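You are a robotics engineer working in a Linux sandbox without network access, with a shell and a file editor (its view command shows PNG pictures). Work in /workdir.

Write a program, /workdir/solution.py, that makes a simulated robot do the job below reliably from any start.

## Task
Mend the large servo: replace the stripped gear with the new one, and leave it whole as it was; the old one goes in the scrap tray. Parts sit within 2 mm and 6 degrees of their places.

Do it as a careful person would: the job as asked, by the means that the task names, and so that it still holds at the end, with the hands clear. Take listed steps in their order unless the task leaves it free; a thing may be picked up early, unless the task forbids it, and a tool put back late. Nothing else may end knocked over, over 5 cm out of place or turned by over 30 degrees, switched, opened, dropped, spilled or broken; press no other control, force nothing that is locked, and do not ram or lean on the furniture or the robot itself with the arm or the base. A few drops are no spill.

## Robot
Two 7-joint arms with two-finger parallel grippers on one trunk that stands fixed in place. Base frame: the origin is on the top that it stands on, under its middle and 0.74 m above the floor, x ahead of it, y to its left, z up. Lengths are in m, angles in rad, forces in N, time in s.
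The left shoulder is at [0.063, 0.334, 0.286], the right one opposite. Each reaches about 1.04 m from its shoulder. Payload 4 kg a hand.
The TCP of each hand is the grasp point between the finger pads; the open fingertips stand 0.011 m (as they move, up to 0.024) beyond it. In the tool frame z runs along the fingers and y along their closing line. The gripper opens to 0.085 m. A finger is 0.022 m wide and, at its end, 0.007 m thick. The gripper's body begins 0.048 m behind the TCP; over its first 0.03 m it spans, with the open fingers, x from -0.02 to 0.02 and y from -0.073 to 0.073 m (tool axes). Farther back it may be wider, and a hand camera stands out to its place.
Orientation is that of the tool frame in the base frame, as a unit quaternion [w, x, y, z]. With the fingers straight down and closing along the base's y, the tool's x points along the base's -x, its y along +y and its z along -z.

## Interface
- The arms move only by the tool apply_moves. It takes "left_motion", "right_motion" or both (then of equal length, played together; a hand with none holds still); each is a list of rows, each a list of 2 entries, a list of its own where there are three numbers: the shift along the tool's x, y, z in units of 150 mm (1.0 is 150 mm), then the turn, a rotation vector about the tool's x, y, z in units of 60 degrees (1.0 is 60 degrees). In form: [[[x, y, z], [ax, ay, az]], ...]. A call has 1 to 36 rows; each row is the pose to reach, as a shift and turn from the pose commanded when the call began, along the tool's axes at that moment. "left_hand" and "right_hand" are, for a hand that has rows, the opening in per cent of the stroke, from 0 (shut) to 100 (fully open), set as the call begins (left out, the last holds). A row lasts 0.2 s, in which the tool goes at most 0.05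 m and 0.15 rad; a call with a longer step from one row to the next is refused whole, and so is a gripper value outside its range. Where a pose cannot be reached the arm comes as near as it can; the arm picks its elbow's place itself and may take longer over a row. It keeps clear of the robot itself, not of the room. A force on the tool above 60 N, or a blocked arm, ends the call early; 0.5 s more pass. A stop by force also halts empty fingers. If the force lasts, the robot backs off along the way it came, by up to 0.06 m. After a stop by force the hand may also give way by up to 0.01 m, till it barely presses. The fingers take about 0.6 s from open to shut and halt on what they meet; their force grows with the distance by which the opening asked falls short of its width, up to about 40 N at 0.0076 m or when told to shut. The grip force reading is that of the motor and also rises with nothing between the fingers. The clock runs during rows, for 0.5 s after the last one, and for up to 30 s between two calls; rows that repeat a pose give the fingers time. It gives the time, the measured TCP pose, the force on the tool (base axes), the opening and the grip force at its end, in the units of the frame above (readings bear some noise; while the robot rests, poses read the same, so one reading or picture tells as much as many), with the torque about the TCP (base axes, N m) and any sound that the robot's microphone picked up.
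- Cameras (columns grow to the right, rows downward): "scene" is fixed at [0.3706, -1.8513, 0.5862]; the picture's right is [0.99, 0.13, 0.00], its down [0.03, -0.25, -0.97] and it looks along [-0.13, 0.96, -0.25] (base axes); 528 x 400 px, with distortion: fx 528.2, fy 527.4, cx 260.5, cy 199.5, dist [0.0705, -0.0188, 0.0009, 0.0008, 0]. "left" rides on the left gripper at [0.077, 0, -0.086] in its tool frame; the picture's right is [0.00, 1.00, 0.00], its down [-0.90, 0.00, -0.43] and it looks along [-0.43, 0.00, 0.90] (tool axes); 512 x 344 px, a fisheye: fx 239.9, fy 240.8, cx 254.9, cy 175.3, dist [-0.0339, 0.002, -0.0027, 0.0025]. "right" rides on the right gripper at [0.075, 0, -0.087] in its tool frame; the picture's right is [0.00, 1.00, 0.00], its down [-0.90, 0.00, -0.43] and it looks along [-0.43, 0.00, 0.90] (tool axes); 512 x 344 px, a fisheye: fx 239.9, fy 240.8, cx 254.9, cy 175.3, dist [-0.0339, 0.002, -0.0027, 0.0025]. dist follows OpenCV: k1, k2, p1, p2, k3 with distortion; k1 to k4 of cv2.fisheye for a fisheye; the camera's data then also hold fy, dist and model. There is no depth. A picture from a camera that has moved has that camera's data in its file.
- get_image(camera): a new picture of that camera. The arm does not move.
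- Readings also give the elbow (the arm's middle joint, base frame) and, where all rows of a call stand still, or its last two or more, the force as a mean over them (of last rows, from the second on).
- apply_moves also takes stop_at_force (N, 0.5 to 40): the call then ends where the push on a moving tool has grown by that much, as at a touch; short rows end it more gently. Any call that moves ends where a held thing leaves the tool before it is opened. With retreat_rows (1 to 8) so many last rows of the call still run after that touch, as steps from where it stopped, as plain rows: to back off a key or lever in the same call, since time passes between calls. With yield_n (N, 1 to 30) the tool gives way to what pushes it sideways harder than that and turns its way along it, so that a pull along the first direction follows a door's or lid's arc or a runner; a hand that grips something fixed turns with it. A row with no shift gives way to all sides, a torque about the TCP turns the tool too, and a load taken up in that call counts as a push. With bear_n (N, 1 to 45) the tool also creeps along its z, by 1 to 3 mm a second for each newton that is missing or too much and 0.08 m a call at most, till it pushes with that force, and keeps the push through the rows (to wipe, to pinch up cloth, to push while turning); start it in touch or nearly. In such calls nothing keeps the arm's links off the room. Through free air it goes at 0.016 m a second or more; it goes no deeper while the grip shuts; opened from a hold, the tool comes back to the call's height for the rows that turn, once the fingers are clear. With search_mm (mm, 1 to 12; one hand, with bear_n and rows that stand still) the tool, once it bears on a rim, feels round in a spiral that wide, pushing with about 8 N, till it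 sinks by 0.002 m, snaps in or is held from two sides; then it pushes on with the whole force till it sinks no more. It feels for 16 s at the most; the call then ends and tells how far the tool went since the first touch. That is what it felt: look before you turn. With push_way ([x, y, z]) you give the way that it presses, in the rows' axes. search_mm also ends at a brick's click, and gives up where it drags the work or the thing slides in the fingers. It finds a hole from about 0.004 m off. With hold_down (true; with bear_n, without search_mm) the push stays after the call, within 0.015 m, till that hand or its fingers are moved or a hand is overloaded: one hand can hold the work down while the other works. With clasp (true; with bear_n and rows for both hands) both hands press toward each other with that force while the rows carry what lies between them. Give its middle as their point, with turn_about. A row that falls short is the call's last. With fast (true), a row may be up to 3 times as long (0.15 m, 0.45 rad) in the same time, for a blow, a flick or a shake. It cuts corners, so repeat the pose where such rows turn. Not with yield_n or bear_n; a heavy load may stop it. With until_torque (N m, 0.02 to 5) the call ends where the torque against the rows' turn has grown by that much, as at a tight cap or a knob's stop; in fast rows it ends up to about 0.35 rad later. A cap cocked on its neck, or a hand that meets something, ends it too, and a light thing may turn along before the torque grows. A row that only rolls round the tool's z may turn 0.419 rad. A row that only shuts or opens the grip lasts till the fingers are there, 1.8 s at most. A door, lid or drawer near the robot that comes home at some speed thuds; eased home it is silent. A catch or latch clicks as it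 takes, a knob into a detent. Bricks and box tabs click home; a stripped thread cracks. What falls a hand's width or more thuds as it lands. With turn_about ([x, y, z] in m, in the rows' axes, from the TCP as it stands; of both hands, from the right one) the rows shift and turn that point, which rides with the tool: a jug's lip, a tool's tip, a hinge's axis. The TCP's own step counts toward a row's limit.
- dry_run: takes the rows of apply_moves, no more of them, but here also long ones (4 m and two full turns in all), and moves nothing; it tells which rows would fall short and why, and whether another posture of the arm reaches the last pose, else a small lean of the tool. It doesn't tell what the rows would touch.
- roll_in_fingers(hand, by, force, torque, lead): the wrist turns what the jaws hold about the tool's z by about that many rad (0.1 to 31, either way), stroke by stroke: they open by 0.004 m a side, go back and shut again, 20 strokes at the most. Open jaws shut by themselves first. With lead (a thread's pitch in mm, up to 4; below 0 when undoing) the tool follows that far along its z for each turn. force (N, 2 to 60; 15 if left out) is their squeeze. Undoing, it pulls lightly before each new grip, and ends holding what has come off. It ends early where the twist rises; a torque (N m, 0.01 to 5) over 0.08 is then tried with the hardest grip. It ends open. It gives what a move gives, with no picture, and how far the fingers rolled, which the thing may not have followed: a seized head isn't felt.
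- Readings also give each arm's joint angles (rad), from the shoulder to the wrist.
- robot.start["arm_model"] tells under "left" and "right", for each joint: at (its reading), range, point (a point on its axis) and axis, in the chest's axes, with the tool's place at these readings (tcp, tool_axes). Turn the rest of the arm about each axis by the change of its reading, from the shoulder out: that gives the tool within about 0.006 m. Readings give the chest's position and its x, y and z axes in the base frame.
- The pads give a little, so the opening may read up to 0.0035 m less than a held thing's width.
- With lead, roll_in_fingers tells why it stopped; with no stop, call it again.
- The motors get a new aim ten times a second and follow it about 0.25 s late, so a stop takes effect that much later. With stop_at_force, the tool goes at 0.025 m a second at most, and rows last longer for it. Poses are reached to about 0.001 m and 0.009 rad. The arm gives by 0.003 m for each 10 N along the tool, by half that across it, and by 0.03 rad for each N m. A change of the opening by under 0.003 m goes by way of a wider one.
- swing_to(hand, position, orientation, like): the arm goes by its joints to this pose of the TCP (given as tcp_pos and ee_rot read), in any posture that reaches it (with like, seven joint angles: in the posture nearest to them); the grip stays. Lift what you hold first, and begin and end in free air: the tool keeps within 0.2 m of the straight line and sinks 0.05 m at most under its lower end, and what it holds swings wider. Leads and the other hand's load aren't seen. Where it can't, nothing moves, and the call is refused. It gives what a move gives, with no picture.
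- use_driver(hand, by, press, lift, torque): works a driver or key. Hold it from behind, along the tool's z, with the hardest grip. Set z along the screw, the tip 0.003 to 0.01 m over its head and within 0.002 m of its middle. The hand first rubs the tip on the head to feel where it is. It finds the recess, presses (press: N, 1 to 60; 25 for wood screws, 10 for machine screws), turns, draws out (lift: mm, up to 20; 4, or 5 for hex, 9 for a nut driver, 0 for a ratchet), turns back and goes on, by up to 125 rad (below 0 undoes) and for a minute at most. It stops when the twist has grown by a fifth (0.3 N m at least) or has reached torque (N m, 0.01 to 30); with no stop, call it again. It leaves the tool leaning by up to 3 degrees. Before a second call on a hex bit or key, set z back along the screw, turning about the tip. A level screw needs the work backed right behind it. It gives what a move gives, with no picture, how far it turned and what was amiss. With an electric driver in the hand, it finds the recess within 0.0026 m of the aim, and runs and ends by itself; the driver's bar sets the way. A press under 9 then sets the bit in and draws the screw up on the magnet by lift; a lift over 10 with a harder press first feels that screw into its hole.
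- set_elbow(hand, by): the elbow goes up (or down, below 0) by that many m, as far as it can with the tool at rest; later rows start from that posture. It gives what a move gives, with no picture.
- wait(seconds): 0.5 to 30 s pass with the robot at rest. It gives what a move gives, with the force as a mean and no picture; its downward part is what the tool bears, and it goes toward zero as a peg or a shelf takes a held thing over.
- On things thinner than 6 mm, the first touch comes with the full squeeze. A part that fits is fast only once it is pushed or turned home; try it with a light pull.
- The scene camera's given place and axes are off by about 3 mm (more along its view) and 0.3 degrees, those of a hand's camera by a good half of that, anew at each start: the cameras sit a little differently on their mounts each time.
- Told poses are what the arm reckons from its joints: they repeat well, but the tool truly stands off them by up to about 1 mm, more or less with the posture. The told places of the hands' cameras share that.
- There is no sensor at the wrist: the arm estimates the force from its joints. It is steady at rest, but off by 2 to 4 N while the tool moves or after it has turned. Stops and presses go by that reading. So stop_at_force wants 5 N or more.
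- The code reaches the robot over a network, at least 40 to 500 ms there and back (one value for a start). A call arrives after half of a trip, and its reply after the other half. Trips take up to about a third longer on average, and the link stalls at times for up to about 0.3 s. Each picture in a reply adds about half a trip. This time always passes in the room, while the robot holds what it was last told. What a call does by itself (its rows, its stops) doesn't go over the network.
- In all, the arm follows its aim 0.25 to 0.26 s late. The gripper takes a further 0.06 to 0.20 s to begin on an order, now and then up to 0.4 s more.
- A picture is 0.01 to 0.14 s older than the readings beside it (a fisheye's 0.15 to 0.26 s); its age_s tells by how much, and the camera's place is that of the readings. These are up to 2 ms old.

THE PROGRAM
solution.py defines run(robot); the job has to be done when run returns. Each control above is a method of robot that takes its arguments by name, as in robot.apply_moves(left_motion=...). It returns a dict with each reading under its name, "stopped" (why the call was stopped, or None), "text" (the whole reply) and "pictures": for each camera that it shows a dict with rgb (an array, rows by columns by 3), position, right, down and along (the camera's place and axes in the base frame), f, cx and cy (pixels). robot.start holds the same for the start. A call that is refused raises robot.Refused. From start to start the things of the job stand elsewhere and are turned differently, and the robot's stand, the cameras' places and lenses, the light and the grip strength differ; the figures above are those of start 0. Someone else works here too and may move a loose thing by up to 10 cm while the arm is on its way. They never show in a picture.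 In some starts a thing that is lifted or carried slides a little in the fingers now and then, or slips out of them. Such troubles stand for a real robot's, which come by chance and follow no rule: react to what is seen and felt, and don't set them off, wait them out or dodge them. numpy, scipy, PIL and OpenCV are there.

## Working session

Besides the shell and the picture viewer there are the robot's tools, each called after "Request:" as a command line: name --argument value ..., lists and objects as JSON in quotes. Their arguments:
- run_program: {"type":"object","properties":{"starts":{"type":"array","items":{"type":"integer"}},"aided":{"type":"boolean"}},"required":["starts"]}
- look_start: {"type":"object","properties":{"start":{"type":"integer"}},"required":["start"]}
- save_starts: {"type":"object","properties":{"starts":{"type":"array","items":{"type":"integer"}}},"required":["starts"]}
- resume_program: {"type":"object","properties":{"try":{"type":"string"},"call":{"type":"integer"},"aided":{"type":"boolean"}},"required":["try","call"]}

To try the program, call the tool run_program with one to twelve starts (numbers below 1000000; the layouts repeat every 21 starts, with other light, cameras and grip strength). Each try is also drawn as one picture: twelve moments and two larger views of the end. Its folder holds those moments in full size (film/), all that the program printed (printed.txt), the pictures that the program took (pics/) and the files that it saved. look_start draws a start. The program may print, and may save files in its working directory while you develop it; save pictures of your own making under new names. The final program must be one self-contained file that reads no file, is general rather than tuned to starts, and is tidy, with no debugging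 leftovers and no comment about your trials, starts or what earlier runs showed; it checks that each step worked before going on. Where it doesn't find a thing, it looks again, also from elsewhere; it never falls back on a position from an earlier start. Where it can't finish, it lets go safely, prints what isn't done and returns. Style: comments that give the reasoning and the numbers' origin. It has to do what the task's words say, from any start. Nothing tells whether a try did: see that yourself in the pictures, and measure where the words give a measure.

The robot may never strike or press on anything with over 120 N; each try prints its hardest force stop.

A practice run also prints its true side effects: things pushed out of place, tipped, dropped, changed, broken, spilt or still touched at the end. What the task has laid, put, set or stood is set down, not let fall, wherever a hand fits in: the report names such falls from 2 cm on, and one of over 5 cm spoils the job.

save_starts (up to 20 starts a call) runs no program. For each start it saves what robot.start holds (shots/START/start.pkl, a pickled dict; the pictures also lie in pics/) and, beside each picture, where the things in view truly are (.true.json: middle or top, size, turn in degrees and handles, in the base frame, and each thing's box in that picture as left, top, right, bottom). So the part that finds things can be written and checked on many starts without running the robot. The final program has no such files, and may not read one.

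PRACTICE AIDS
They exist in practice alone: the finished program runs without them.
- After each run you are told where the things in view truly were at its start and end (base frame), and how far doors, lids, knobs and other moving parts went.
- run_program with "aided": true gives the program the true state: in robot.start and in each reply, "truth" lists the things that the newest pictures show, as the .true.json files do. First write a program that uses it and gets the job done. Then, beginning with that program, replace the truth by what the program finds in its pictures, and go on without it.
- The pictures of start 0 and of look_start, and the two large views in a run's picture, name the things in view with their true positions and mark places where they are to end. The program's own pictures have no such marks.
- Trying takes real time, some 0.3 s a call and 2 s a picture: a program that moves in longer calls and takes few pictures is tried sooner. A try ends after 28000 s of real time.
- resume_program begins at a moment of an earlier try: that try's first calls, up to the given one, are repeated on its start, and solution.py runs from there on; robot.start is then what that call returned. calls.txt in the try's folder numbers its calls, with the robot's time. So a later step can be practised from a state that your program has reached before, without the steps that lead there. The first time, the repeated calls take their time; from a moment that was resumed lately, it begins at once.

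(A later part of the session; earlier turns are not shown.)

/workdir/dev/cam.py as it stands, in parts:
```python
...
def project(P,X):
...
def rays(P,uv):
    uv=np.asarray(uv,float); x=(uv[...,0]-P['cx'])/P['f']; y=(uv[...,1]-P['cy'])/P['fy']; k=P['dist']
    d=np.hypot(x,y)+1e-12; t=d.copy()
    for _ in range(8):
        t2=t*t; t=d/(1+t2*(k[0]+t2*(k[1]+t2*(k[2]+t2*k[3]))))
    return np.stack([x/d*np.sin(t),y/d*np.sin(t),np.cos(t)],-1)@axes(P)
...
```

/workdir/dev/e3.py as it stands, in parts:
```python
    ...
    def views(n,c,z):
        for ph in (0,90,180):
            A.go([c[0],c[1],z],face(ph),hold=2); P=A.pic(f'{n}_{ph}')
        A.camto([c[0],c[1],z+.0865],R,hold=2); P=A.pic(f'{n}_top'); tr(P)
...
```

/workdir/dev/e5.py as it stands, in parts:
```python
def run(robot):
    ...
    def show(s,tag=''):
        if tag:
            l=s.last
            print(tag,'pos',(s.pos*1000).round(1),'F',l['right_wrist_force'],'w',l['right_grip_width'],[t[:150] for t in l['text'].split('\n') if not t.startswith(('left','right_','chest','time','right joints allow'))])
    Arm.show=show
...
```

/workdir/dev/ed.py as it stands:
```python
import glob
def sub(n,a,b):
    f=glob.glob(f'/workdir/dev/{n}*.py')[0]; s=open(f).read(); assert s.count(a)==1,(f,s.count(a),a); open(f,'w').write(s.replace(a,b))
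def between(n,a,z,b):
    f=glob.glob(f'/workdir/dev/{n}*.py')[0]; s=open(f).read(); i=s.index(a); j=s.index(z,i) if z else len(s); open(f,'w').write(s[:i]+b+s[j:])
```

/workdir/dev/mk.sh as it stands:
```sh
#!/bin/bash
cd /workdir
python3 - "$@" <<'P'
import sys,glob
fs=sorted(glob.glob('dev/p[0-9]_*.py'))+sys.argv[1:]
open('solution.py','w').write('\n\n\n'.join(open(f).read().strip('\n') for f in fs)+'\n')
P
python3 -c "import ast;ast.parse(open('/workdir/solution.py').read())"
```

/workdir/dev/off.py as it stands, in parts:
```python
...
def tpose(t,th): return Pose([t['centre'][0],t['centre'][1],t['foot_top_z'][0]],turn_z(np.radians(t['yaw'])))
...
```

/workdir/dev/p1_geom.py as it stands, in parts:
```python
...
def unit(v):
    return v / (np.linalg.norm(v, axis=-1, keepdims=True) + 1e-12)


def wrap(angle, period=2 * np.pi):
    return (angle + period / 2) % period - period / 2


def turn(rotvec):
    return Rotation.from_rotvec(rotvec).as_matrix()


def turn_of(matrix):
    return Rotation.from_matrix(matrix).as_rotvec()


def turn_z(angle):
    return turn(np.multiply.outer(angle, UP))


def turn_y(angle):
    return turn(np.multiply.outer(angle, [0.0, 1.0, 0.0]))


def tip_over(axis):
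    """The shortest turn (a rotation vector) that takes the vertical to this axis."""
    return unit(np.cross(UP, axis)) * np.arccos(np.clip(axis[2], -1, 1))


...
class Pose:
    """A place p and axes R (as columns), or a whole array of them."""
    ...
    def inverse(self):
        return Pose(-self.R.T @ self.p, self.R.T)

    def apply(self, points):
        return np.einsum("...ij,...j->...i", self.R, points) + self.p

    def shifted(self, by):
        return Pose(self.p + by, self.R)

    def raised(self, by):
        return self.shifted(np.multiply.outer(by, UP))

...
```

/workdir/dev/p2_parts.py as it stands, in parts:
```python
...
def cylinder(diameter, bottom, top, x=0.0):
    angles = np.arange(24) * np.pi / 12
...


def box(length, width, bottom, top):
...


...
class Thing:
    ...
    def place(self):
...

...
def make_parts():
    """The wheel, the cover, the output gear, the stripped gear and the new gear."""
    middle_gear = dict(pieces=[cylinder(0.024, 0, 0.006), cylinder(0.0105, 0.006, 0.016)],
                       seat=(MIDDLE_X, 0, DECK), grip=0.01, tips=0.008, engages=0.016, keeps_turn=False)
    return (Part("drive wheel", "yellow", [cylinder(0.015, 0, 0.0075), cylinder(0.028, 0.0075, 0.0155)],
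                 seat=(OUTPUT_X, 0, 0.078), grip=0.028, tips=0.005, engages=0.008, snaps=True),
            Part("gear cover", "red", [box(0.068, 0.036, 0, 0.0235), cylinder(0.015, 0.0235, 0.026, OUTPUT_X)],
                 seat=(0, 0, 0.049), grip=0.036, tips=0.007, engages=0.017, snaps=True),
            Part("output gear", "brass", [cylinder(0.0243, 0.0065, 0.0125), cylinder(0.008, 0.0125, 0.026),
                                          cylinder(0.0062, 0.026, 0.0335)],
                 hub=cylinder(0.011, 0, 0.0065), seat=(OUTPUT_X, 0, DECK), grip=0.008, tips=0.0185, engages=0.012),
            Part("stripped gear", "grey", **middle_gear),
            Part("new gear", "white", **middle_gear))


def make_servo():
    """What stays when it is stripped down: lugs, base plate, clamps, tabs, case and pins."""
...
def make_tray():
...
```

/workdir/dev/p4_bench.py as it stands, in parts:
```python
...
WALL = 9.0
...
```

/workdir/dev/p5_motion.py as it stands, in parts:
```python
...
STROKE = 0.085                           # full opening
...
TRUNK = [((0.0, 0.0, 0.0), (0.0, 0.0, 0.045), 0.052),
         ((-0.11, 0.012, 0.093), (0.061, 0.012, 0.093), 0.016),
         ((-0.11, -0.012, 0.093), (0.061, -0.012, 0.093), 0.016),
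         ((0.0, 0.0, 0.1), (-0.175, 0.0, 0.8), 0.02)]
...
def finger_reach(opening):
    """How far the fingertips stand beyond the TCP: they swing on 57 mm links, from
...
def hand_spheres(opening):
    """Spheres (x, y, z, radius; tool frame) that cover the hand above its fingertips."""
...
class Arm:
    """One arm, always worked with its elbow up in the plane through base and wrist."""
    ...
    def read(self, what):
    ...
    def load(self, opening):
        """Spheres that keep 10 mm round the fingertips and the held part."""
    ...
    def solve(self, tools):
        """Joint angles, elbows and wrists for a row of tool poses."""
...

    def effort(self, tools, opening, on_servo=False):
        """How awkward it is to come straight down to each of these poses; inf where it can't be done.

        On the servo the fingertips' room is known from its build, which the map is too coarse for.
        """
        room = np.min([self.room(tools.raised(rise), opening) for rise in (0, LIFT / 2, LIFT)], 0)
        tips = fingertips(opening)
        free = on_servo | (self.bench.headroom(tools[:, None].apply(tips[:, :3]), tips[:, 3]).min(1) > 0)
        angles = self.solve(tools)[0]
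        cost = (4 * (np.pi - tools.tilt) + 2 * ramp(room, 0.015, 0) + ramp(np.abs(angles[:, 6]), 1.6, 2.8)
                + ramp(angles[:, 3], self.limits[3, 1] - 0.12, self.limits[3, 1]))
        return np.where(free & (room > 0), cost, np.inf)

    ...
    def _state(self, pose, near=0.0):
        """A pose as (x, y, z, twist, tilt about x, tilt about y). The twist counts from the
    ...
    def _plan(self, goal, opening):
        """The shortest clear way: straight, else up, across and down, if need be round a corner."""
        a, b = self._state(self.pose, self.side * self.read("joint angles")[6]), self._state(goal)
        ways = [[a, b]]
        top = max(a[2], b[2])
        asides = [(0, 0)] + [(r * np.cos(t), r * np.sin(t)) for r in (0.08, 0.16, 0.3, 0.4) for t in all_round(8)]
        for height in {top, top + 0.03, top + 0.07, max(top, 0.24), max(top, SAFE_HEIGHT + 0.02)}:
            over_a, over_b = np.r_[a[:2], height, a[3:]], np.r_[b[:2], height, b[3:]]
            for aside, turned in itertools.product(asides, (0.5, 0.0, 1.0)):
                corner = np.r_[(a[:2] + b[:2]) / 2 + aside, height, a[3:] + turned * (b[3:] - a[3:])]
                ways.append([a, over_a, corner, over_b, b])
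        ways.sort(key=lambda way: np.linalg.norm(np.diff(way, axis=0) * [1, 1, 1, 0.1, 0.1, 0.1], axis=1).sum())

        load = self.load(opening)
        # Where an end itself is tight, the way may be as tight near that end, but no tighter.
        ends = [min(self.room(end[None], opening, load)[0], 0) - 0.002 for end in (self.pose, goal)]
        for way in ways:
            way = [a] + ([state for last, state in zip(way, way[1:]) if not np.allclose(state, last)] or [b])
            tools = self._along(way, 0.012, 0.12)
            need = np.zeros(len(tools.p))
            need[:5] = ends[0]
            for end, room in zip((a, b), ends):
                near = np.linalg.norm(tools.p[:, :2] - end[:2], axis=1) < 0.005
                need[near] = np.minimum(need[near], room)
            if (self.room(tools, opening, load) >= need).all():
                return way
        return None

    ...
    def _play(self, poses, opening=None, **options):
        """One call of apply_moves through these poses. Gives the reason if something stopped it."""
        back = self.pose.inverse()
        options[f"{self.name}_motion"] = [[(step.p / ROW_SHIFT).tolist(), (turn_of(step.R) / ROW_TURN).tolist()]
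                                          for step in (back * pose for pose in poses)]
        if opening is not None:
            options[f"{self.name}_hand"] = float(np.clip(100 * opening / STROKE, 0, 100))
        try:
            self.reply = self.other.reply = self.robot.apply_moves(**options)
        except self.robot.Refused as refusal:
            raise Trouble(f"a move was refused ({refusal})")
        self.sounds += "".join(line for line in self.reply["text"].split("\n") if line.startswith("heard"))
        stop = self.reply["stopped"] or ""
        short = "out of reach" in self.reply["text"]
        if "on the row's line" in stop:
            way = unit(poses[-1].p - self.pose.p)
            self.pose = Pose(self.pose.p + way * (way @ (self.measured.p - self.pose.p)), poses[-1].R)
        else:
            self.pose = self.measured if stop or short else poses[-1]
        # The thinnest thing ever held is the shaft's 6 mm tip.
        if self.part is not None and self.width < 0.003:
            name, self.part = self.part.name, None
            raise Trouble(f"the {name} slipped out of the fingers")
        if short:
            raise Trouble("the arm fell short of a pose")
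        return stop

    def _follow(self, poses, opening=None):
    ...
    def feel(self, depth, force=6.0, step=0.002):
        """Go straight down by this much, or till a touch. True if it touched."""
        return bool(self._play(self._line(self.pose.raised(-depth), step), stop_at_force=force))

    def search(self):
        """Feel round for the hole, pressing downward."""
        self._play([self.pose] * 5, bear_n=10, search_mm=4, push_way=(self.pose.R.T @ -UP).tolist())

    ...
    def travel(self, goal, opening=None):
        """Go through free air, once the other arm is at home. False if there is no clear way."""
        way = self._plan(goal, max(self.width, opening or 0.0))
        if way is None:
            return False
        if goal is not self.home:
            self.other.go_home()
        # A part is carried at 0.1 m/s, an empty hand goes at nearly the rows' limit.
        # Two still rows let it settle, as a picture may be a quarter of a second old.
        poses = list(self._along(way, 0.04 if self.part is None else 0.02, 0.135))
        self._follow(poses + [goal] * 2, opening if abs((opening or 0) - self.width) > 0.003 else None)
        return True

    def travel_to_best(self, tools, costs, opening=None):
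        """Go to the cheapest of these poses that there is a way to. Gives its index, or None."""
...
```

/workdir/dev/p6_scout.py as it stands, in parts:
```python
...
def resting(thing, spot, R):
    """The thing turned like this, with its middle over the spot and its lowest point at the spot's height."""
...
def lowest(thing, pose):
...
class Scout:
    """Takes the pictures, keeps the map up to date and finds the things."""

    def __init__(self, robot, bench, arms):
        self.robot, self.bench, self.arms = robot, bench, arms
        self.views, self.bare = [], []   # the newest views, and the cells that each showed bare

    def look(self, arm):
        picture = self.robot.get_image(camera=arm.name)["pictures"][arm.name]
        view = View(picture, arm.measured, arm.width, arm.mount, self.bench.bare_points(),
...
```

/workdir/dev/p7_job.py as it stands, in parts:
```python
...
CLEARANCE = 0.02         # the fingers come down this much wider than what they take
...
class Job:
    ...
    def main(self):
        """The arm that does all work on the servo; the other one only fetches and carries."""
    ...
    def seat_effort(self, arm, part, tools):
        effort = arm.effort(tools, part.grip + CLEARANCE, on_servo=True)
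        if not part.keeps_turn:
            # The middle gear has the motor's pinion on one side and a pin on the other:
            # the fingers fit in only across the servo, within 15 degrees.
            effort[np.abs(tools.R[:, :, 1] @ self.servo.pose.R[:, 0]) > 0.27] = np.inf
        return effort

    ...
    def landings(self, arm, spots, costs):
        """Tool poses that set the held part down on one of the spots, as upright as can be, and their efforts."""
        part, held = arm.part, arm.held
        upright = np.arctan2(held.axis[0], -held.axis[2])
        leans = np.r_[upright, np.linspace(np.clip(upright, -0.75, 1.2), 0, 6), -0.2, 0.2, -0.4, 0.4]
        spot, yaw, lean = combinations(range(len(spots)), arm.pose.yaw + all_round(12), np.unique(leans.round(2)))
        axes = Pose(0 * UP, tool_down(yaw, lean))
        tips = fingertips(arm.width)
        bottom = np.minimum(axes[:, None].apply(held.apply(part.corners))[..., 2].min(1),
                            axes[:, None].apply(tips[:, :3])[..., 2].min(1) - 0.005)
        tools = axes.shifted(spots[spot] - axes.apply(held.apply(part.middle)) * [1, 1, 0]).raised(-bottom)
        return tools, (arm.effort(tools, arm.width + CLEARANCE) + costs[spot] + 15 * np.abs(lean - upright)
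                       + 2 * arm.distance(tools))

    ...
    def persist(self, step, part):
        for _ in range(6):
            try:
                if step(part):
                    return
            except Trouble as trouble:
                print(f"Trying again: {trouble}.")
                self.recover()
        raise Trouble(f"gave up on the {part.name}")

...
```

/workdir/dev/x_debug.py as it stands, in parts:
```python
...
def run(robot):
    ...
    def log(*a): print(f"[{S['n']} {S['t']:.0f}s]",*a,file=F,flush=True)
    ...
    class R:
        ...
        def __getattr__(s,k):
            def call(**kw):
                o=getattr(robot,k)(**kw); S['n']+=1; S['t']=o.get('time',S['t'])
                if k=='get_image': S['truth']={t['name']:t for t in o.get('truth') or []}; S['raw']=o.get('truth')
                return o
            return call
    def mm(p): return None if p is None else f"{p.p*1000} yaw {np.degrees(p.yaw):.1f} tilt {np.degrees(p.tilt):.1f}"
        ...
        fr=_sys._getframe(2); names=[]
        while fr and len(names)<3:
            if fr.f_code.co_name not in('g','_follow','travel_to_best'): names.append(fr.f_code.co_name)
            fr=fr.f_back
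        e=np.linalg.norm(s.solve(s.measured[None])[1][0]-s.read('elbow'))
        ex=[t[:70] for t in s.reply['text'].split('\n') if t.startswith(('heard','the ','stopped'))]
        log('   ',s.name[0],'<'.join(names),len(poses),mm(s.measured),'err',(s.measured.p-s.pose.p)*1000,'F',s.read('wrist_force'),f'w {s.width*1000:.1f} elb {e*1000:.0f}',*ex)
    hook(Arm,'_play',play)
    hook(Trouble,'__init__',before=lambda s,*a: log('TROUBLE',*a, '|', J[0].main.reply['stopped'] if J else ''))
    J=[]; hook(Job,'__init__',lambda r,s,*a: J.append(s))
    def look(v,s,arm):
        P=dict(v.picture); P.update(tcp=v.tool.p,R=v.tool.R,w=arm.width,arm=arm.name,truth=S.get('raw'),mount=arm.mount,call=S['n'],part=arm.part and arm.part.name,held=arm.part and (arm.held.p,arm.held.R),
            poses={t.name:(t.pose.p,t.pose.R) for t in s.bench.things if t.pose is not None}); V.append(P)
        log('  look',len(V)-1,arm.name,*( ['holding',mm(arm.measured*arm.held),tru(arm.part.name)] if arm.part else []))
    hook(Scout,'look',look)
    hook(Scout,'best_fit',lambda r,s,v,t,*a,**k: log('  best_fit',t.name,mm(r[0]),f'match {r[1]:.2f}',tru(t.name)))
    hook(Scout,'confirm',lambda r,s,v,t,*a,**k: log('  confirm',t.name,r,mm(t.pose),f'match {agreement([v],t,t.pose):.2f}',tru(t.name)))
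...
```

Request:
run_program --starts '[106,108,109,110]' --aided true

```text
start 106: the program ran to its end; ended at 3 s after 2 calls; force stops 0; side effects: none; picture: runs/010_start106/film.png
truly, at the start (base frame, m): new gear middle [0.161, 0.321, 0.008], turned 45.0 degrees; gear cover middle [0.177, 0.03, 0.062], turned -90.0 degrees; drive wheel middle [0.177, 0.014, 0.086], turned -90.0 degrees; scrap top [0.275, -0.013, 0.004], turned 92.0 degrees; leaflet middle [0.504, 0.001, 0.133], turned -94.0 degrees; scrap tray middle [0.275, -0.013, 0.012], turned 92.0 degrees; trackball ball middle [0.238, -0.247, 0.025], turned 179.0 degrees; small dish middle [0.238, -0.247, 0.011], turned -84.0 degrees; puzzle piece middle [0.217, 0.518, 0.009], turned 179.0 degrees; puzzle piece middle [0.217, 0.615, 0.009], turned -88.0 degrees; small dish middle [0.227, 0.42, 0.011], turned -90.0 degrees; position card middle [0.466, -0.435, 0.124], turned -90.0 degrees
truly, at the end (base frame, m): new gear middle [0.161, 0.321, 0.008], turned 45.0 degrees; gear cover middle [0.177, 0.03, 0.062], turned -90.0 degrees; drive wheel middle [0.177, 0.014, 0.086], turned -90.0 degrees; scrap top [0.275, -0.013, 0.004], turned 92.0 degrees; leaflet middle [0.504, 0.001, 0.133], turned -94.0 degrees; scrap tray middle [0.275, -0.013, 0.012], turned 92.0 degrees; trackball ball middle [0.238, -0.247, 0.025], turned 179.0 degrees; small dish middle [0.238, -0.247, 0.011], turned -84.0 degrees; puzzle piece middle [0.217, 0.518, 0.009], turned 179.0 degrees; puzzle piece middle [0.217, 0.615, 0.009], turned -88.0 degrees; small dish middle [0.227, 0.42, 0.011], turned -90.0 degrees; position card middle [0.466, -0.435, 0.124], turned -90.0 degrees
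Not done: the servo is nowhere to be seen.

start 108: the program ran to its end; ended at 3 s after 1 calls; force stops 0; side effects: none; picture: runs/010_start108/film.png
truly, at the start (base frame, m): new gear middle [0.119, 0.22, 0.02], turned -101.0 degrees; gear cover middle [0.177, 0.03, 0.062], turned -90.0 degrees; drive wheel middle [0.177, 0.014, 0.086], turned -90.0 degrees; scrap top [0.067, -0.151, 0.004], turned -92.0 degrees; leaflet middle [0.461, 0.106, 0.133], turned -91.0 degrees; trackball ball middle [0.246, -0.151, 0.025], turned 167.0 degrees; small dish middle [0.246, -0.151, 0.011], turned -96.0 degrees; position card middle [0.466, -0.435, 0.124], turned -90.0 degrees; small dish middle [0.227, 0.42, 0.011], turned -90.0 degrees; gear holder middle [0.136, 0.198, 0.011], turned -112.0 degrees
truly, at the end (base frame, m): new gear middle [0.119, 0.22, 0.02], turned -101.0 degrees; gear cover middle [0.177, 0.03, 0.062], turned -90.0 degrees; drive wheel middle [0.177, 0.014, 0.086], turned -90.0 degrees; scrap top [0.067, -0.151, 0.004], turned -92.0 degrees; leaflet middle [0.461, 0.106, 0.133], turned -91.0 degrees; trackball ball middle [0.246, -0.151, 0.025], turned 167.0 degrees; small dish middle [0.246, -0.151, 0.011], turned -96.0 degrees; small dish middle [0.227, 0.42, 0.011], turned -90.0 degrees; position card middle [0.466, -0.435, 0.124], turned -90.0 degrees; gear holder middle [0.136, 0.198, 0.011], turned -112.0 degrees; puzzle piece middle [0.217, 0.518, 0.009], turned 179.0 degrees
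Not done: the arm fell short of a pose.

start 109: the program ran to its end; ended at 3 s after 1 calls; force stops 0; side effects: none; picture: runs/010_start109/film.png
truly, at the start (base frame, m): new gear middle [0.258, -0.01, 0.008], turned 113.0 degrees; gear cover middle [0.177, 0.03, 0.062], turned -90.0 degrees; drive wheel middle [0.177, 0.014, 0.086], turned -90.0 degrees; scrap top [0.198, -0.187, 0.004], turned -79.0 degrees; leaflet middle [0.499, 0.025, 0.133], turned -90.0 degrees; trackball ball middle [0.327, -0.087, 0.025], turned 179.0 degrees; position card middle [0.466, -0.435, 0.124], turned -90.0 degrees; small dish middle [0.327, -0.087, 0.011], turned -84.0 degrees; scrap tray middle [0.198, -0.187, 0.012], turned -79.0 degrees
truly, at the end (base frame, m): new gear middle [0.258, -0.01, 0.008], turned 113.0 degrees; gear cover middle [0.177, 0.03, 0.062], turned -90.0 degrees; drive wheel middle [0.177, 0.014, 0.086], turned -90.0 degrees; scrap top [0.198, -0.187, 0.004], turned -79.0 degrees; leaflet middle [0.499, 0.025, 0.133], turned -90.0 degrees; position card middle [0.466, -0.435, 0.124], turned -90.0 degrees; trackball ball middle [0.327, -0.087, 0.025], turned 179.0 degrees; small dish middle [0.327, -0.087, 0.011], turned -84.0 degrees; scrap tray middle [0.198, -0.187, 0.012], turned -79.0 degrees
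Not done: the arm fell short of a pose.

start 110: the program ran to its end; ended at 3 s after 2 calls; force stops 0; side effects: none; picture: runs/010_start110/film.png
truly, at the start (base frame, m): new gear middle [0.217, 0.014, 0.008], turned 166.0 degrees; gear cover middle [0.127, 0.03, 0.062], turned -90.0 degrees; drive wheel middle [0.127, 0.014, 0.086], turned -90.0 degrees; scrap top [0.099, -0.204, 0.004], turned -54.0 degrees; leaflet middle [0.429, 0.069, 0.133], turned -95.0 degrees; trackball ball middle [0.26, -0.085, 0.025], turned -173.0 degrees; position card middle [0.416, -0.435, 0.124], turned -90.0 degrees; small dish middle [0.26, -0.085, 0.011], turned -76.0 degrees
truly, at the end (base frame, m): new gear middle [0.217, 0.014, 0.008], turned 166.0 degrees; gear cover middle [0.127, 0.03, 0.062], turned -90.0 degrees; drive wheel middle [0.127, 0.014, 0.086], turned -90.0 degrees; scrap top [0.099, -0.204, 0.004], turned -54.0 degrees; leaflet middle [0.429, 0.069, 0.133], turned -95.0 degrees; trackball ball middle [0.26, -0.085, 0.025], turned -173.0 degrees; position card middle [0.416, -0.435, 0.124], turned -90.0 degrees; small dish middle [0.26, -0.085, 0.011], turned -76.0 degrees
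Not done: the servo is nowhere to be seen.
```

```bash
cd /workdir && head -20 runs/010_start10[68]/log.txt runs/010_start109/log.txt | cut -c1-300; cat > /tmp/a.py <<'E'
exec(open('/workdir/dev/off.py').read())
for i in range(21):
    s=load(f'/workdir/shots/{i}/start.pkl')
    print(i,s['left_tcp_pos'],s['left_joint angles'][2::4],s['right_tcp_pos'],s['right_joint angles'][2::4])
print(s['arm_model']['left']['range'])
E
python3 /tmp/a.py; python3 lay.py 0 | cut -c1-150
```

```text
==> runs/010_start106/log.txt <==
[1 0s]   look 0 left
[2 0s]   look 1 right
[2 0s] TROUBLE the servo is nowhere to be seen | None
[2 0s] END cpu 152

==> runs/010_start108/log.txt <==
[1 3s] TROUBLE the arm fell short of a pose | None
[1 3s] END cpu 1

==> runs/010_start109/log.txt <==
[1 3s] TROUBLE the arm fell short of a pose | None
[1 3s] END cpu 1
0 [0.5404, -0.0592, 0.2925] [0.005, 2.464] [0.4106, -0.4735, 0.2703] [0.707, -2.562]
1 [0.4906, 0.3905, 0.3132] [0.902, -2.698] [0.376, -0.0042, 0.3613] [0.012, 2.347]
2 [0.2054, 0.781, 0.2911] [0.304, -1.772] [0.372, 0.0583, 0.2863] [0.024, 2.258]
3 [0.4696, 0.2737, 0.2685] [-0.768, 2.733] [0.4436, -0.1205, 0.3184] [-0.677, 2.419]
4 [0.4182, 0.1903, 0.3505] [-1.107, 2.459] [0.4048, -0.2182, 0.363] [-1.306, 2.471]
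5 [0.36, 0.1089, 0.357] [-0.426, 2.435] [0.4277, -0.1701, 0.2722] [-0.778, 2.47]
6 [0.456, -0.0601, 0.3782] [0.005, 2.367] [0.3978, -0.4506, 0.3451] [1.058, -2.616]
7 [0.5103, 0.3419, 0.277] [1.098, -2.669] [0.3692, -0.0727, 0.375] [-0.012, 2.447]
8 [0.4179, 0.1919, 0.3701] [-0.599, 2.653] [0.4475, -0.105, 0.282] [-0.546, 2.419]
9 [0.4121, 0.2045, 0.2832] [-0.641, 2.637] [0.365, -0.089, 0.3401] [-0.321, 2.412]
10 [0.4105, 0.2075, 0.2875] [-1.171, 2.416] [0.4421, -0.1259, 0.3285] [-0.691, 2.433]
11 [0.5368, 0.4092, 0.2818] [0.585, -2.749] [0.3578, -0.1151, 0.3596] [-0.415, 2.452]
12 [0.4494, 0.4748, 0.3584] [1.093, -2.456] [0.3755, 0.0091, 0.3508] [0.014, 2.328]
13 [0.4242, 0.1774, 0.2989] [-0.499, 2.615] [0.4334, -0.1532, 0.287] [-0.677, 2.482]
14 [0.3977, 0.2299, 0.3036] [-0.415, 2.789] [0.4961, -0.2232, 0.2836] [-1.019, 2.484]
15 [0.3692, -0.0707, 0.375] [0.003, 2.232] [0.3975, -0.4598, 0.3581] [1.124, -2.571]
16 [0.4591, 0.2904, 0.3347] [-1.114, 2.683] [0.4288, -0.1673, 0.2723] [-0.782, 2.461]
17 [0.4955, 0.3825, 0.3145] [0.908, -2.71] [0.3746, -0.0345, 0.3096] [-0.119, 2.354]
18 [0.4654, 0.2805, 0.3525] [-1.203, 2.611] [0.3671, -0.0828, 0.3683] [-0.269, 2.409]
19 [0.5047, 0.4337, 0.2722] [1.175, -2.416] [0.5357, -0.0888, 0.2928] [-0.497, 2.48]
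20 [0.4336, 0.1509, 0.3277] [-0.716, 2.489] [0.4205, -0.1855, 0.3326] [-0.85, 2.543]
[[-3.05433, 3.05433], [-2.19911, 2.19911], [-3.05433, 3.05433], [0.03491, 2.53073], [-3.05433, 3.05433], [-2.04204, 2.04204], [-3.05433, 3.05433]]
== 0 L [0.5404, -0.0592, 0.2925] R [0.4106, -0.4735, 0.2703] chest [0.0001, 0.0001, 0.2859] cam [ 0.3706 -1.8513  0.5862] 528.2 239.9 239.9 (344, 512,
    drive wheel (0.123, -0.214, 0.086) [0.028, 0.028, 0.015] 90.0 0
    gear cover (0.123, -0.23, 0.062) [0.068, 0.036, 0.026] 90.0 0
    gear holder (0.214, -0.41, 0.011) [0.13, 0.06, 0.021] 84.0 0
    new gear (0.071, -0.227, 0.012) [0.025, 0.023, 0.016] 65.0 22
    puzzle piece (0.223, -0.718, 0.009) [0.059, 0.059, 0.018] 179.0 0
    puzzle piece (0.223, -0.621, 0.009) [0.059, 0.059, 0.018] 3.0 0
    scrap (0.262, -0.112, 0.004) [0.094, 0.074] 114.0 None
    scrap tray (0.262, -0.112, 0.012) [0.1, 0.08, 0.024] 114.0 0
```

```bash
cd /workdir && python3 - <<'E'
exec(open('/workdir/dev/ed.py').read())
sub('p5','self._state(self.pose, self.side * self','self._state(self.pose, -self.side * self')
sub('p5','need[:5] = ends[0]','need[:10] = ends[0] * (ends[0] < -1)     # it may begin with a joint in its reserve')
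sub('p5','''        self._follow(poses + [goal] * 2, opening if abs((opening or 0) - self.width) > 0.003 else None)
''','''        self._follow(poses + [goal] * 2, opening if abs((opening or 0) - self.width) > 0.003 else None)
        if np.linalg.norm(self.read("elbow") - self.solve(goal[None])[1][0]) > 0.06:
            self.reply = self.other.reply = self.robot.set_elbow(hand=self.name, by=0.2)
''')
sub('x_debug',"J[0].main.reply['stopped'] if J else ''","[t[:200] for t in J[0].main.reply['text'].split('\\n') if not t.startswith(('left','right','chest','time'))]")
sub('x_debug',"                return o\n","                if k=='set_elbow': log('   set_elbow',o[kw['hand']+'_joint angles'],o[kw['hand']+'_tcp_pos'],[t[:200] for t in o['text'].split('\\n') if not t.startswith(('left','right','chest','time'))])\n                return o\n")
E
cat > dev/fake.py <<'E'
"""Offline stand-in robot: python3 dev/fake.py [slip|move] layouts..."""
import sys,os,json,glob,pickle,time
os.environ['OMP_NUM_THREADS']='1'; os.environ['OPENBLAS_NUM_THREADS']='1'
exec(open('/workdir/dev/off.py').read()); cv2.setNumThreads(1)
exec(compile(open('/workdir/dev/x_debug.py').read(),'/workdir/dev/x_debug.py','exec'))
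from cam import project,rays
def layout(n):
    T={}
    def add(L):
        for t in L:
            if 'centre' in t: T.setdefault((t['name'],round(t['centre'][0],2),round(t['centre'][1],2)),t)
    for f in glob.glob(f'/workdir/shots/{n}/pics/*.true.json'): add(json.load(open(f))['things'])
    for f in glob.glob(f'/workdir/runs/008_start{105+n}/views.pkl'):
        for P in load(f): add(P['truth'])
    return list(T.values())
COL={'drive wheel':(200,170,30),'gear cover':(140,40,30),'output gear':(150,120,30),'stripped gear':(95,93,88),'new gear':(190,190,185),'servo':(45,70,110),'scrap tray':(140,140,140)}
class Fake:
    class Refused(Exception): pass
    def __init__(s,n,mode):
        s.rng=np.random.default_rng(n); n%=21; s.mode=mode
        s.start=load(f'/workdir/shots/{n}/start.pkl'); s.st=dict(s.start); s.t=0; L=layout(n); T={t['name']:t for t in L}
        s.A={k:Arm(s,k,None) for k in('left','right')}; s.w={k:STROKE for k in s.A}; s.hold={k:None for k in s.A}; s.err={k:s.rng.normal(0,.002,3) for k in s.A}
        s.parts=make_parts(); s.servo=make_servo(); s.tray=make_tray(); c=T['gear cover']
        s.servo.pose=Pose(c['centre'][:2]+[0],turn_z(np.radians(c['yaw']))); s.tray.pose=tpose(T['scrap tray'],0)
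        for p in s.parts[:4]: p.pose=s.servo.pose*p.seat
        g=T['new gear']; d=np.array(g['centre'])-(T['gear holder']['centre'] if n==12 else s.servo.pose.p); az=np.arctan2(d[1],d[0]) if n==12 else np.pi
        R=turn_z(az)@turn_y(np.radians(g['tilt'])); s.parts[4].pose=Pose(g['centre']-R[:,2]*.008,R)
        s.other=[]
        for t in L:
            a,b,h=t['size']; P=tpose(t,0)
            if t['name'] in('leaflet','position card'): s.other.append((P.apply(np.vstack([box(a,b,0,0),box(a,0,h,h)+[0,b*.25,0]])),(170,170,170)))
            elif t['name'] not in COL: s.other.append((P.apply(box(a,b,0,.012 if 'holder' in t['name'] else h)),(150,100,60)))
        if 'leaflet' not in T: s.other.append((s.servo.pose.apply(np.vstack([box(.42,.19,0,0),box(.42,0,.265,.265)+[0,.05,0]])+[-.05,.29,0]),(170,170,170)))
        for a,b,r in TRUNK[1:]: s.other.append((np.vstack([np.array(e)+cylinder(2*r,-r,r) for e in (a,np.array(a)+(np.array(b)-a)*(.25 if b[2]>.5 else 1))]),(40,40,50)))
        s.other+=[(cylinder(.1,0,.05),(110,110,110))]+[(cylinder(.092,z,z+.04)+a.foot[0],(130,130,130)) for a in s.A.values() for z in np.arange(0,.28,.04)]
        s.ray={}; s.carries=0; s.when=s.rng.integers(0,9); s.moved=False
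    def get_image(s,camera):
        P=dict(s.start['pictures'][camera]); T0=Arm(s,camera,None).pose; T=s.A[camera].pose; D=T*T0.inverse()
        if camera not in s.ray: s.ray[camera]=rays(P,np.dstack(np.meshgrid(np.arange(512),np.arange(344)))).astype(np.float32)
        P['position']=D.apply(P['position'])
        for k in('right','down','along'): P[k]=D.R@P[k]
        Q=dict(P,position=P['position']+T.R@s.err[camera]); d=s.ray[camera]@D.R.T
        X=s.servo.pose.inverse().apply(Q['position']+d*(-Q['position'][2]/np.minimum(d[...,2:],-1e-3)))
        im=np.where(((X[...,0]<.7)&(X[...,0]>-1.6)&(X[...,1]>-.243)&(X[...,1]<.47))[...,None],np.uint8([93,118,96]),np.uint8([90,70,50]))
        items=list(s.other)+[(t.pose.apply(p),COL[t.name] if t is not s.servo or i<3 else (30,30,30)) for t in(*s.parts,s.servo,s.tray) for i,p in enumerate(t.pieces[:5])]
        for pts,c in sorted(items,key=lambda e:e[0][:,2].max()-(.03 if e[1]==COL['scrap tray'] else 0)):
            if (unit(pts-Q['position'])@Q['along']).max()>.45: cv2.fillConvexPoly(im,cv2.convexHull(np.round(project(Q,pts)*16).astype(np.int32)),c,shift=4)
        P['rgb']=im
        return dict(pictures={camera:P},truth=[dict(name=t.name,centre=t.pose.p.round(3).tolist(),foot_top_z='',yaw=round(np.degrees(t.pose.yaw)),tilt=round(np.degrees(t.pose.tilt))) for t in(*s.parts,s.tray)])
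    def set_elbow(s,**k): return s.st
    def floor(s,p):
        q=s.tray.pose.inverse().apply(p.place); return .004 if abs(q[0])<.045 and abs(q[1])<.035 else 0
    def gap(s,p):
        seat=s.servo.pose*p.seat; off=np.linalg.norm((p.pose.p-seat.p)[:2])
        return p.pose.p[2]-seat.p[2]-(p.engages if off>.0012 and p.pose.p[2]>seat.p[2]+p.engages-.0021 else 0) if off<.01 else lowest(p,p.pose)-s.floor(p)
    def settle(s,p):
        seat=s.servo.pose*p.seat
        if np.linalg.norm(p.pose.p-seat.p)<.004: p.pose=Pose(seat.p,p.pose.R); return
        from scipy.spatial import ConvexHull
        E=ConvexHull(p.corners).equations; com=p.middle+[0,0,.001]; dist=-(E[:,:3]@com+E[:,3]); ok=[((com+e[:3]*d)@E[:,:3].T+E[:,3]).max()<1e-6 for e,d in zip(E,dist)]
        N=(E[ok,:3]@p.pose.R.T); n=N[np.argmin(N[:,2])]; p.pose=resting(p,np.r_[p.place[:2],s.floor(p)],turn(-tip_over(-n))@p.pose.R)
    def apply_moves(s,**k):
        n='left' if 'left_motion' in k else 'right'; A=s.A[n]; P0=A.pose; stop=None; text=''; H=s.hold[n]
        if n+'_hand' in k:
            w=k[n+'_hand']/100*STROKE
            if H and w>s.w[n]: 
                if s.gap(H[0])>.019: print('!! FALL',H[0].name)
                s.settle(H[0]); H=s.hold[n]=None
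            if not H and w<s.w[n]:
                for p in s.parts:
                    pts=np.vstack([c[:len(c)//2]*f+c[len(c)//2:]*(1-f) if len(c)>8 else np.array(list(itertools.product(*np.linspace(c.min(0),c.max(0),7).T))) for c in p.pieces for f in np.linspace(0,1,5)]); q=(P0.inverse()*p.pose).apply(pts)
                    q=q[(abs(q[:,0])<.011)&(q[:,2]<finger_reach(p.grip))&(q[:,2]>-.014)&(abs(q[:,1])<s.w[n]/2)]
                    if len(q) and np.ptp(q[:,1])>w: w=np.ptp(q[:,1]); H=s.hold[n]=[p,(P0.inverse()*p.pose).shifted([0,-(q[:,1].max()+q[:,1].min())/2,0]),s.carries==s.when and s.mode=='slip']
                s.carries+=bool(H)
            if not H or w>0: s.w[n]=w
        last=P0
        for r in k[n+'_motion']:
            T=P0*Pose(np.array(r[0])*.15,turn(np.array(r[1])*np.pi/3)); s.t+=.2
            if np.linalg.norm(T.p-last.p)>.0501 or np.linalg.norm(turn_of(T.R@last.R.T))>.1501: raise s.Refused('step')
            last=A.pose=T
            sp=hand_spheres(s.w[n]); c=s.servo.pose.inverse().apply(T.apply(sp[:,:3]))
            if (c[:,0]+sp[:,3]).max()>.7 or (c[:,1]+sp[:,3]).max()>.475: print('!! WALL',n,T.p)
            if s.mode=='move' and not s.moved and s.carries>=s.when:
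                for t in(*s.parts[:3],s.parts[4],s.tray):
                    if t.pose.p[2]<.02 and not(H and H[0] is t) and .08<np.linalg.norm(T.p-t.place)<.12 and np.linalg.norm(P0.p-t.place)>.12 and not s.moved and not s.floor(s.parts[3]):
                        for _ in range(200):
                            q=t.pose.p+np.r_[s.rng.uniform(-.07,.07,2),0]; obs=np.vstack([o[0] for o in s.other]+[o[0].mean(0) for o in s.other]+[o.pose.apply(o.corners) for o in(*s.parts,s.servo,s.tray) if o is not t])
                            if np.linalg.norm((obs-q)[:,:2],axis=1).min()>t.radius+.03: t.pose=resting(t,q*[1,1,0],turn_z(t.pose.yaw+s.rng.normal(0,.3))); s.moved=True; log('!! MOVED',t.name,q); break
            if H:
                p=H[0]; p.pose=T*H[1]
                if H[2] and np.linalg.norm((p.place-s.servo.pose.p)[:2])>.1 and s.gap(p)>.02:
                    p.pose=Pose(p.pose.p,Rotation.random(random_state=s.rng).as_matrix()); s.settle(p); log('!! SLIP',p.name,p.pose.p*1000,np.degrees(p.pose.tilt)); print('slip',p.name,round(np.degrees(p.pose.tilt)),end=' '); H=s.hold[n]=None; s.w[n]=0; stop='left the tool'; break
                if 'search_mm' in k:
                    d=(s.servo.pose*p.seat).p-p.pose.p; stop='sank'
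                    if np.linalg.norm(d[:2])<.004: A.pose=T.shifted(d); text='heard: snap'
                elif 'stop_at_force' in k and s.gap(p)<0: A.pose=T.raised(-s.gap(p)); stop="on the row's line"; text='heard: snap' if abs((A.pose*H[1]).p[2]-p.seat.p[2])<1e-4 else ''
                p.pose=A.pose*H[1]
                if stop: break
            elif 'stop_at_force' in k and s.w[n]<.002:
                tip=T.apply([0,0,.024]); top=max([0]+[c[:,2].max() for p in s.parts for c in map(p.pose.apply,p.pieces) if cv2.pointPolygonTest(cv2.convexHull(c[:,:2].astype(np.float32)),tuple(tip[:2].tolist()),False)>0])
                if tip[2]<top: A.pose=T.raised(top-tip[2]); stop="on the row's line"; break
        s.t+=.7; q,e,_=A.solve(A.pose[None]); s.st=dict(s.st); old=s.st[n+'_joint angles'][6]
        s.st.update({n+'_tcp_pos':A.pose.p,n+'_ee_rot':np.roll(Rotation.from_matrix(A.pose.R).as_quat(),1),n+'_grip_width':s.w[n],n+'_joint angles':q[0],n+'_elbow':e[0],'stopped':stop,'text':text,'time':s.t})
        return s.st
def one(a):
    n,mode=a; os.makedirs(f'/tmp/fake/{n}',exist_ok=True); os.chdir(f'/tmp/fake/{n}')
    import io,contextlib; out=io.StringIO(); t=time.process_time()
    with contextlib.redirect_stdout(out):
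        r=Fake(n,mode); run(r)
    ok=all(np.linalg.norm(p.pose.p-(r.servo.pose*p.seat).p)<.002 and p.pose.tilt<.1 for p in r.parts if p is not r.parts[3]) and r.floor(r.parts[3])>0 and abs(wrap(r.parts[1].pose.yaw-r.servo.pose.yaw))<.1
    return f"{n}({n%21}) {'OK' if ok else 'FAIL'} {r.t:.0f}s cpu {time.process_time()-t:.0f} pics {len(load('views.pkl'))} carries {r.carries} "+out.getvalue().replace('Trying again: ','').replace('\n',' ')[-330:]
if __name__=='__main__':
    a=sys.argv[1:]; mode=a.pop(0) if not a[0].isdigit() else None
    from multiprocessing import Pool
    for r in Pool(2).imap(one,[(int(n),mode) for n in a]): print(r,flush=True)
E
timeout 550 python3 dev/fake.py 1 3 4 5
```

```text
1(1) FAIL 244s cpu 8 pics 27 carries 9 Not done: gave up on the stripped gear. 
3(3) FAIL 231s cpu 9 pics 22 carries 9 Not done: gave up on the stripped gear. 
4(4) FAIL 236s cpu 10 pics 21 carries 9 Not done: gave up on the stripped gear. 
5(5) FAIL 244s cpu 7 pics 22 carries 9 Not done: gave up on the stripped gear. 
```

```bash
cd /workdir && python3 - <<'E'
exec(open('/workdir/dev/ed.py').read())
sub('p5','opening, on_servo=False):','opening, tips_fit=False):')
sub('p5',"On the servo the fingertips' room is known from its build, which the map is too coarse for.","tips_fit: the fingertips' room is known otherwise (the map is too coarse for the servo or the tray).")
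sub('p5','free = on_servo |','free = tips_fit |')
sub('p7','on_servo=True','tips_fit=True')
sub('p7','''(arm.effort(tools, arm.width + CLEARANCE) + costs[spot] + 15 * np.abs(lean - upright)
                       + 2''','''(arm.effort(tools, arm.width + CLEARANCE, tips_fit=True) + costs[spot]
                       + 15 * np.abs(lean - upright) + 2''')
E
timeout 570 python3 dev/fake.py $(seq 0 20)
```

```text
0(0) FAIL 163s cpu 8 pics 19 carries 4 neither hand can get at the new gear. neither hand can get at the new gear. neither hand can get at the new gear. neither hand can get at the new gear. neither hand can get at the new gear. neither hand can get at the new gear. Not done: gave up on the new gear. 
1(1) OK 247s cpu 9 pics 32 carries 8 Done. 
2(2) OK 256s cpu 7 pics 28 carries 8 Done. 
3(3) FAIL 267s cpu 13 pics 42 carries 5 the fingers shut to 19.1 mm, which isn't the new gear. the fingers shut to 0.0 mm, which isn't the new gear. neither hand can get at the new gear. neither hand can get at the new gear. neither hand can get at the new gear. neither hand can get at the new gear. Not done: gave up on the new gear. 
4(4) OK 237s cpu 8 pics 26 carries 8 Done. 
5(5) OK 245s cpu 10 pics 27 carries 8 Done. multiprocessing.pool.RemoteTraceback: 
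"""
Traceback (most recent call last):
  File "/workdir/dev/fake.py", line 109, in one
    r=Fake(n,mode); run(r)
  File "/workdir/dev/fake.py", line 24, in __init__
    s.servo.pose=Pose(c['centre'][:2]+[0],turn_z(np.radians(c['yaw']))); s.tray.pose=tpose(T['scrap tray'],0)
                                                                                           ~^^^^^^^^^^^^^^
KeyError: 'scrap tray'
"""

The above exception was the direct cause of the following exception:

Traceback (most recent call last):
  File "/workdir/dev/fake.py", line 115, in <module>
    for r in Pool(2).imap(one,[(int(n),mode) for n in a]): print(r,flush=True)
             ~~~~~~~~~~~~^^^^^^^^^^^^^^^^^^^^^^^^^^^^^^^^
KeyError: 'scrap tray'
```

```bash
cd /workdir && dev/mk.sh dev/x_debug.py; grep -E "best_fit|found|TROUBLE|calib" /tmp/fake/3/log.txt /tmp/fake/0/log.txt | cut -c1-220 | head -20
```

```text
/tmp/fake/3/log.txt:[14 33s]     r travel<look_at<calibrate 7 [178.   30.5 150. ] yaw 0.0 tilt 180.0 err [-0. -0.  0.] F [0. 0. 0.] w 85.0 elb 0
/tmp/fake/3/log.txt:[16 40s]     r travel<look_at<calibrate 30 [178.   30.5 150. ] yaw -150.0 tilt 180.0 err [-0. -0.  0.] F [0. 0. 0.] w 85.0 elb 0
/tmp/fake/3/log.txt:[17 40s] calibrated right [-1.  -0.8 -1.1] [177.  30.   0.] yaw -89.9 tilt 0.0 TRUE [0.177, 0.03, 0.049] z  yaw -90 tilt 0
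/tmp/fake/3/log.txt:[21 47s]   best_fit scrap tray [  67.2 -151.     0. ] yaw 88.0 tilt 0.0 match 0.97 TRUE [0.067, -0.151, 0.0] z  yaw -92 tilt 0
/tmp/fake/3/log.txt:[27 58s]   best_fit new gear [119.1 220.7  12.6] yaw -62.7 tilt 17.1 match 0.93 TRUE [0.119, 0.22, 0.012] z  yaw 180 tilt 0
/tmp/fake/3/log.txt:[27 58s] found new gear [119.1 220.7  12.6] yaw -62.7 tilt 17.1 TRUE [0.119, 0.22, 0.012] z  yaw 180 tilt 0
/tmp/fake/3/log.txt:[80 153s] TROUBLE the fingers shut to 19.1 mm, which isn't the new gear | ['']
/tmp/fake/3/log.txt:[87 169s]   best_fit new gear [115.5 216.   11.4] yaw -66.8 tilt 92.2 match 0.54 TRUE [0.12, 0.221, 0.0] z  yaw 180 tilt 0
/tmp/fake/3/log.txt:[109 219s]   best_fit new gear [  96.7 -115.3   17.6] yaw 2.9 tilt 13.6 match 0.63 TRUE [0.12, 0.221, 0.0] z  yaw 180 tilt 0
/tmp/fake/3/log.txt:[109 219s] found new gear [  96.7 -115.3   17.6] yaw 2.9 tilt 13.6 TRUE [0.12, 0.221, 0.0] z  yaw 180 tilt 0
/tmp/fake/3/log.txt:[115 230s] TROUBLE the fingers shut to 0.0 mm, which isn't the new gear | ['']
/tmp/fake/3/log.txt:[122 244s]   best_fit new gear [115.5 226.9  11.3] yaw 120.4 tilt 126.7 match 0.48 TRUE [0.12, 0.221, 0.0] z  yaw 180 tilt 0
/tmp/fake/3/log.txt:[134 264s]   best_fit new gear [  98.6 -150.6    8.9] yaw 119.0 tilt 21.3 match 0.58 TRUE [0.12, 0.221, 0.0] z  yaw 180 tilt 0
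/tmp/fake/3/log.txt:[134 264s] found new gear [  98.6 -150.6    8.9] yaw 119.0 tilt 21.3 TRUE [0.12, 0.221, 0.0] z  yaw 180 tilt 0
/tmp/fake/3/log.txt:[134 264s] TROUBLE neither hand can get at the new gear | ['']
/tmp/fake/3/log.txt:[135 267s] TROUBLE neither hand can get at the new gear | ['']
/tmp/fake/3/log.txt:[135 267s] TROUBLE neither hand can get at the new gear | ['']
/tmp/fake/3/log.txt:[135 267s] TROUBLE neither hand can get at the new gear | ['']
/tmp/fake/3/log.txt:[135 267s] TROUBLE gave up on the new gear | ['']
/tmp/fake/3/log.txt:[135 267s]     r travel<look_at<calibrate 15 [125.8  28.3 150. ] yaw 60.0 tilt 180.0 err [ 0. -0. -0.] F [0. 0. 0.] w 85.0 elb 0
```

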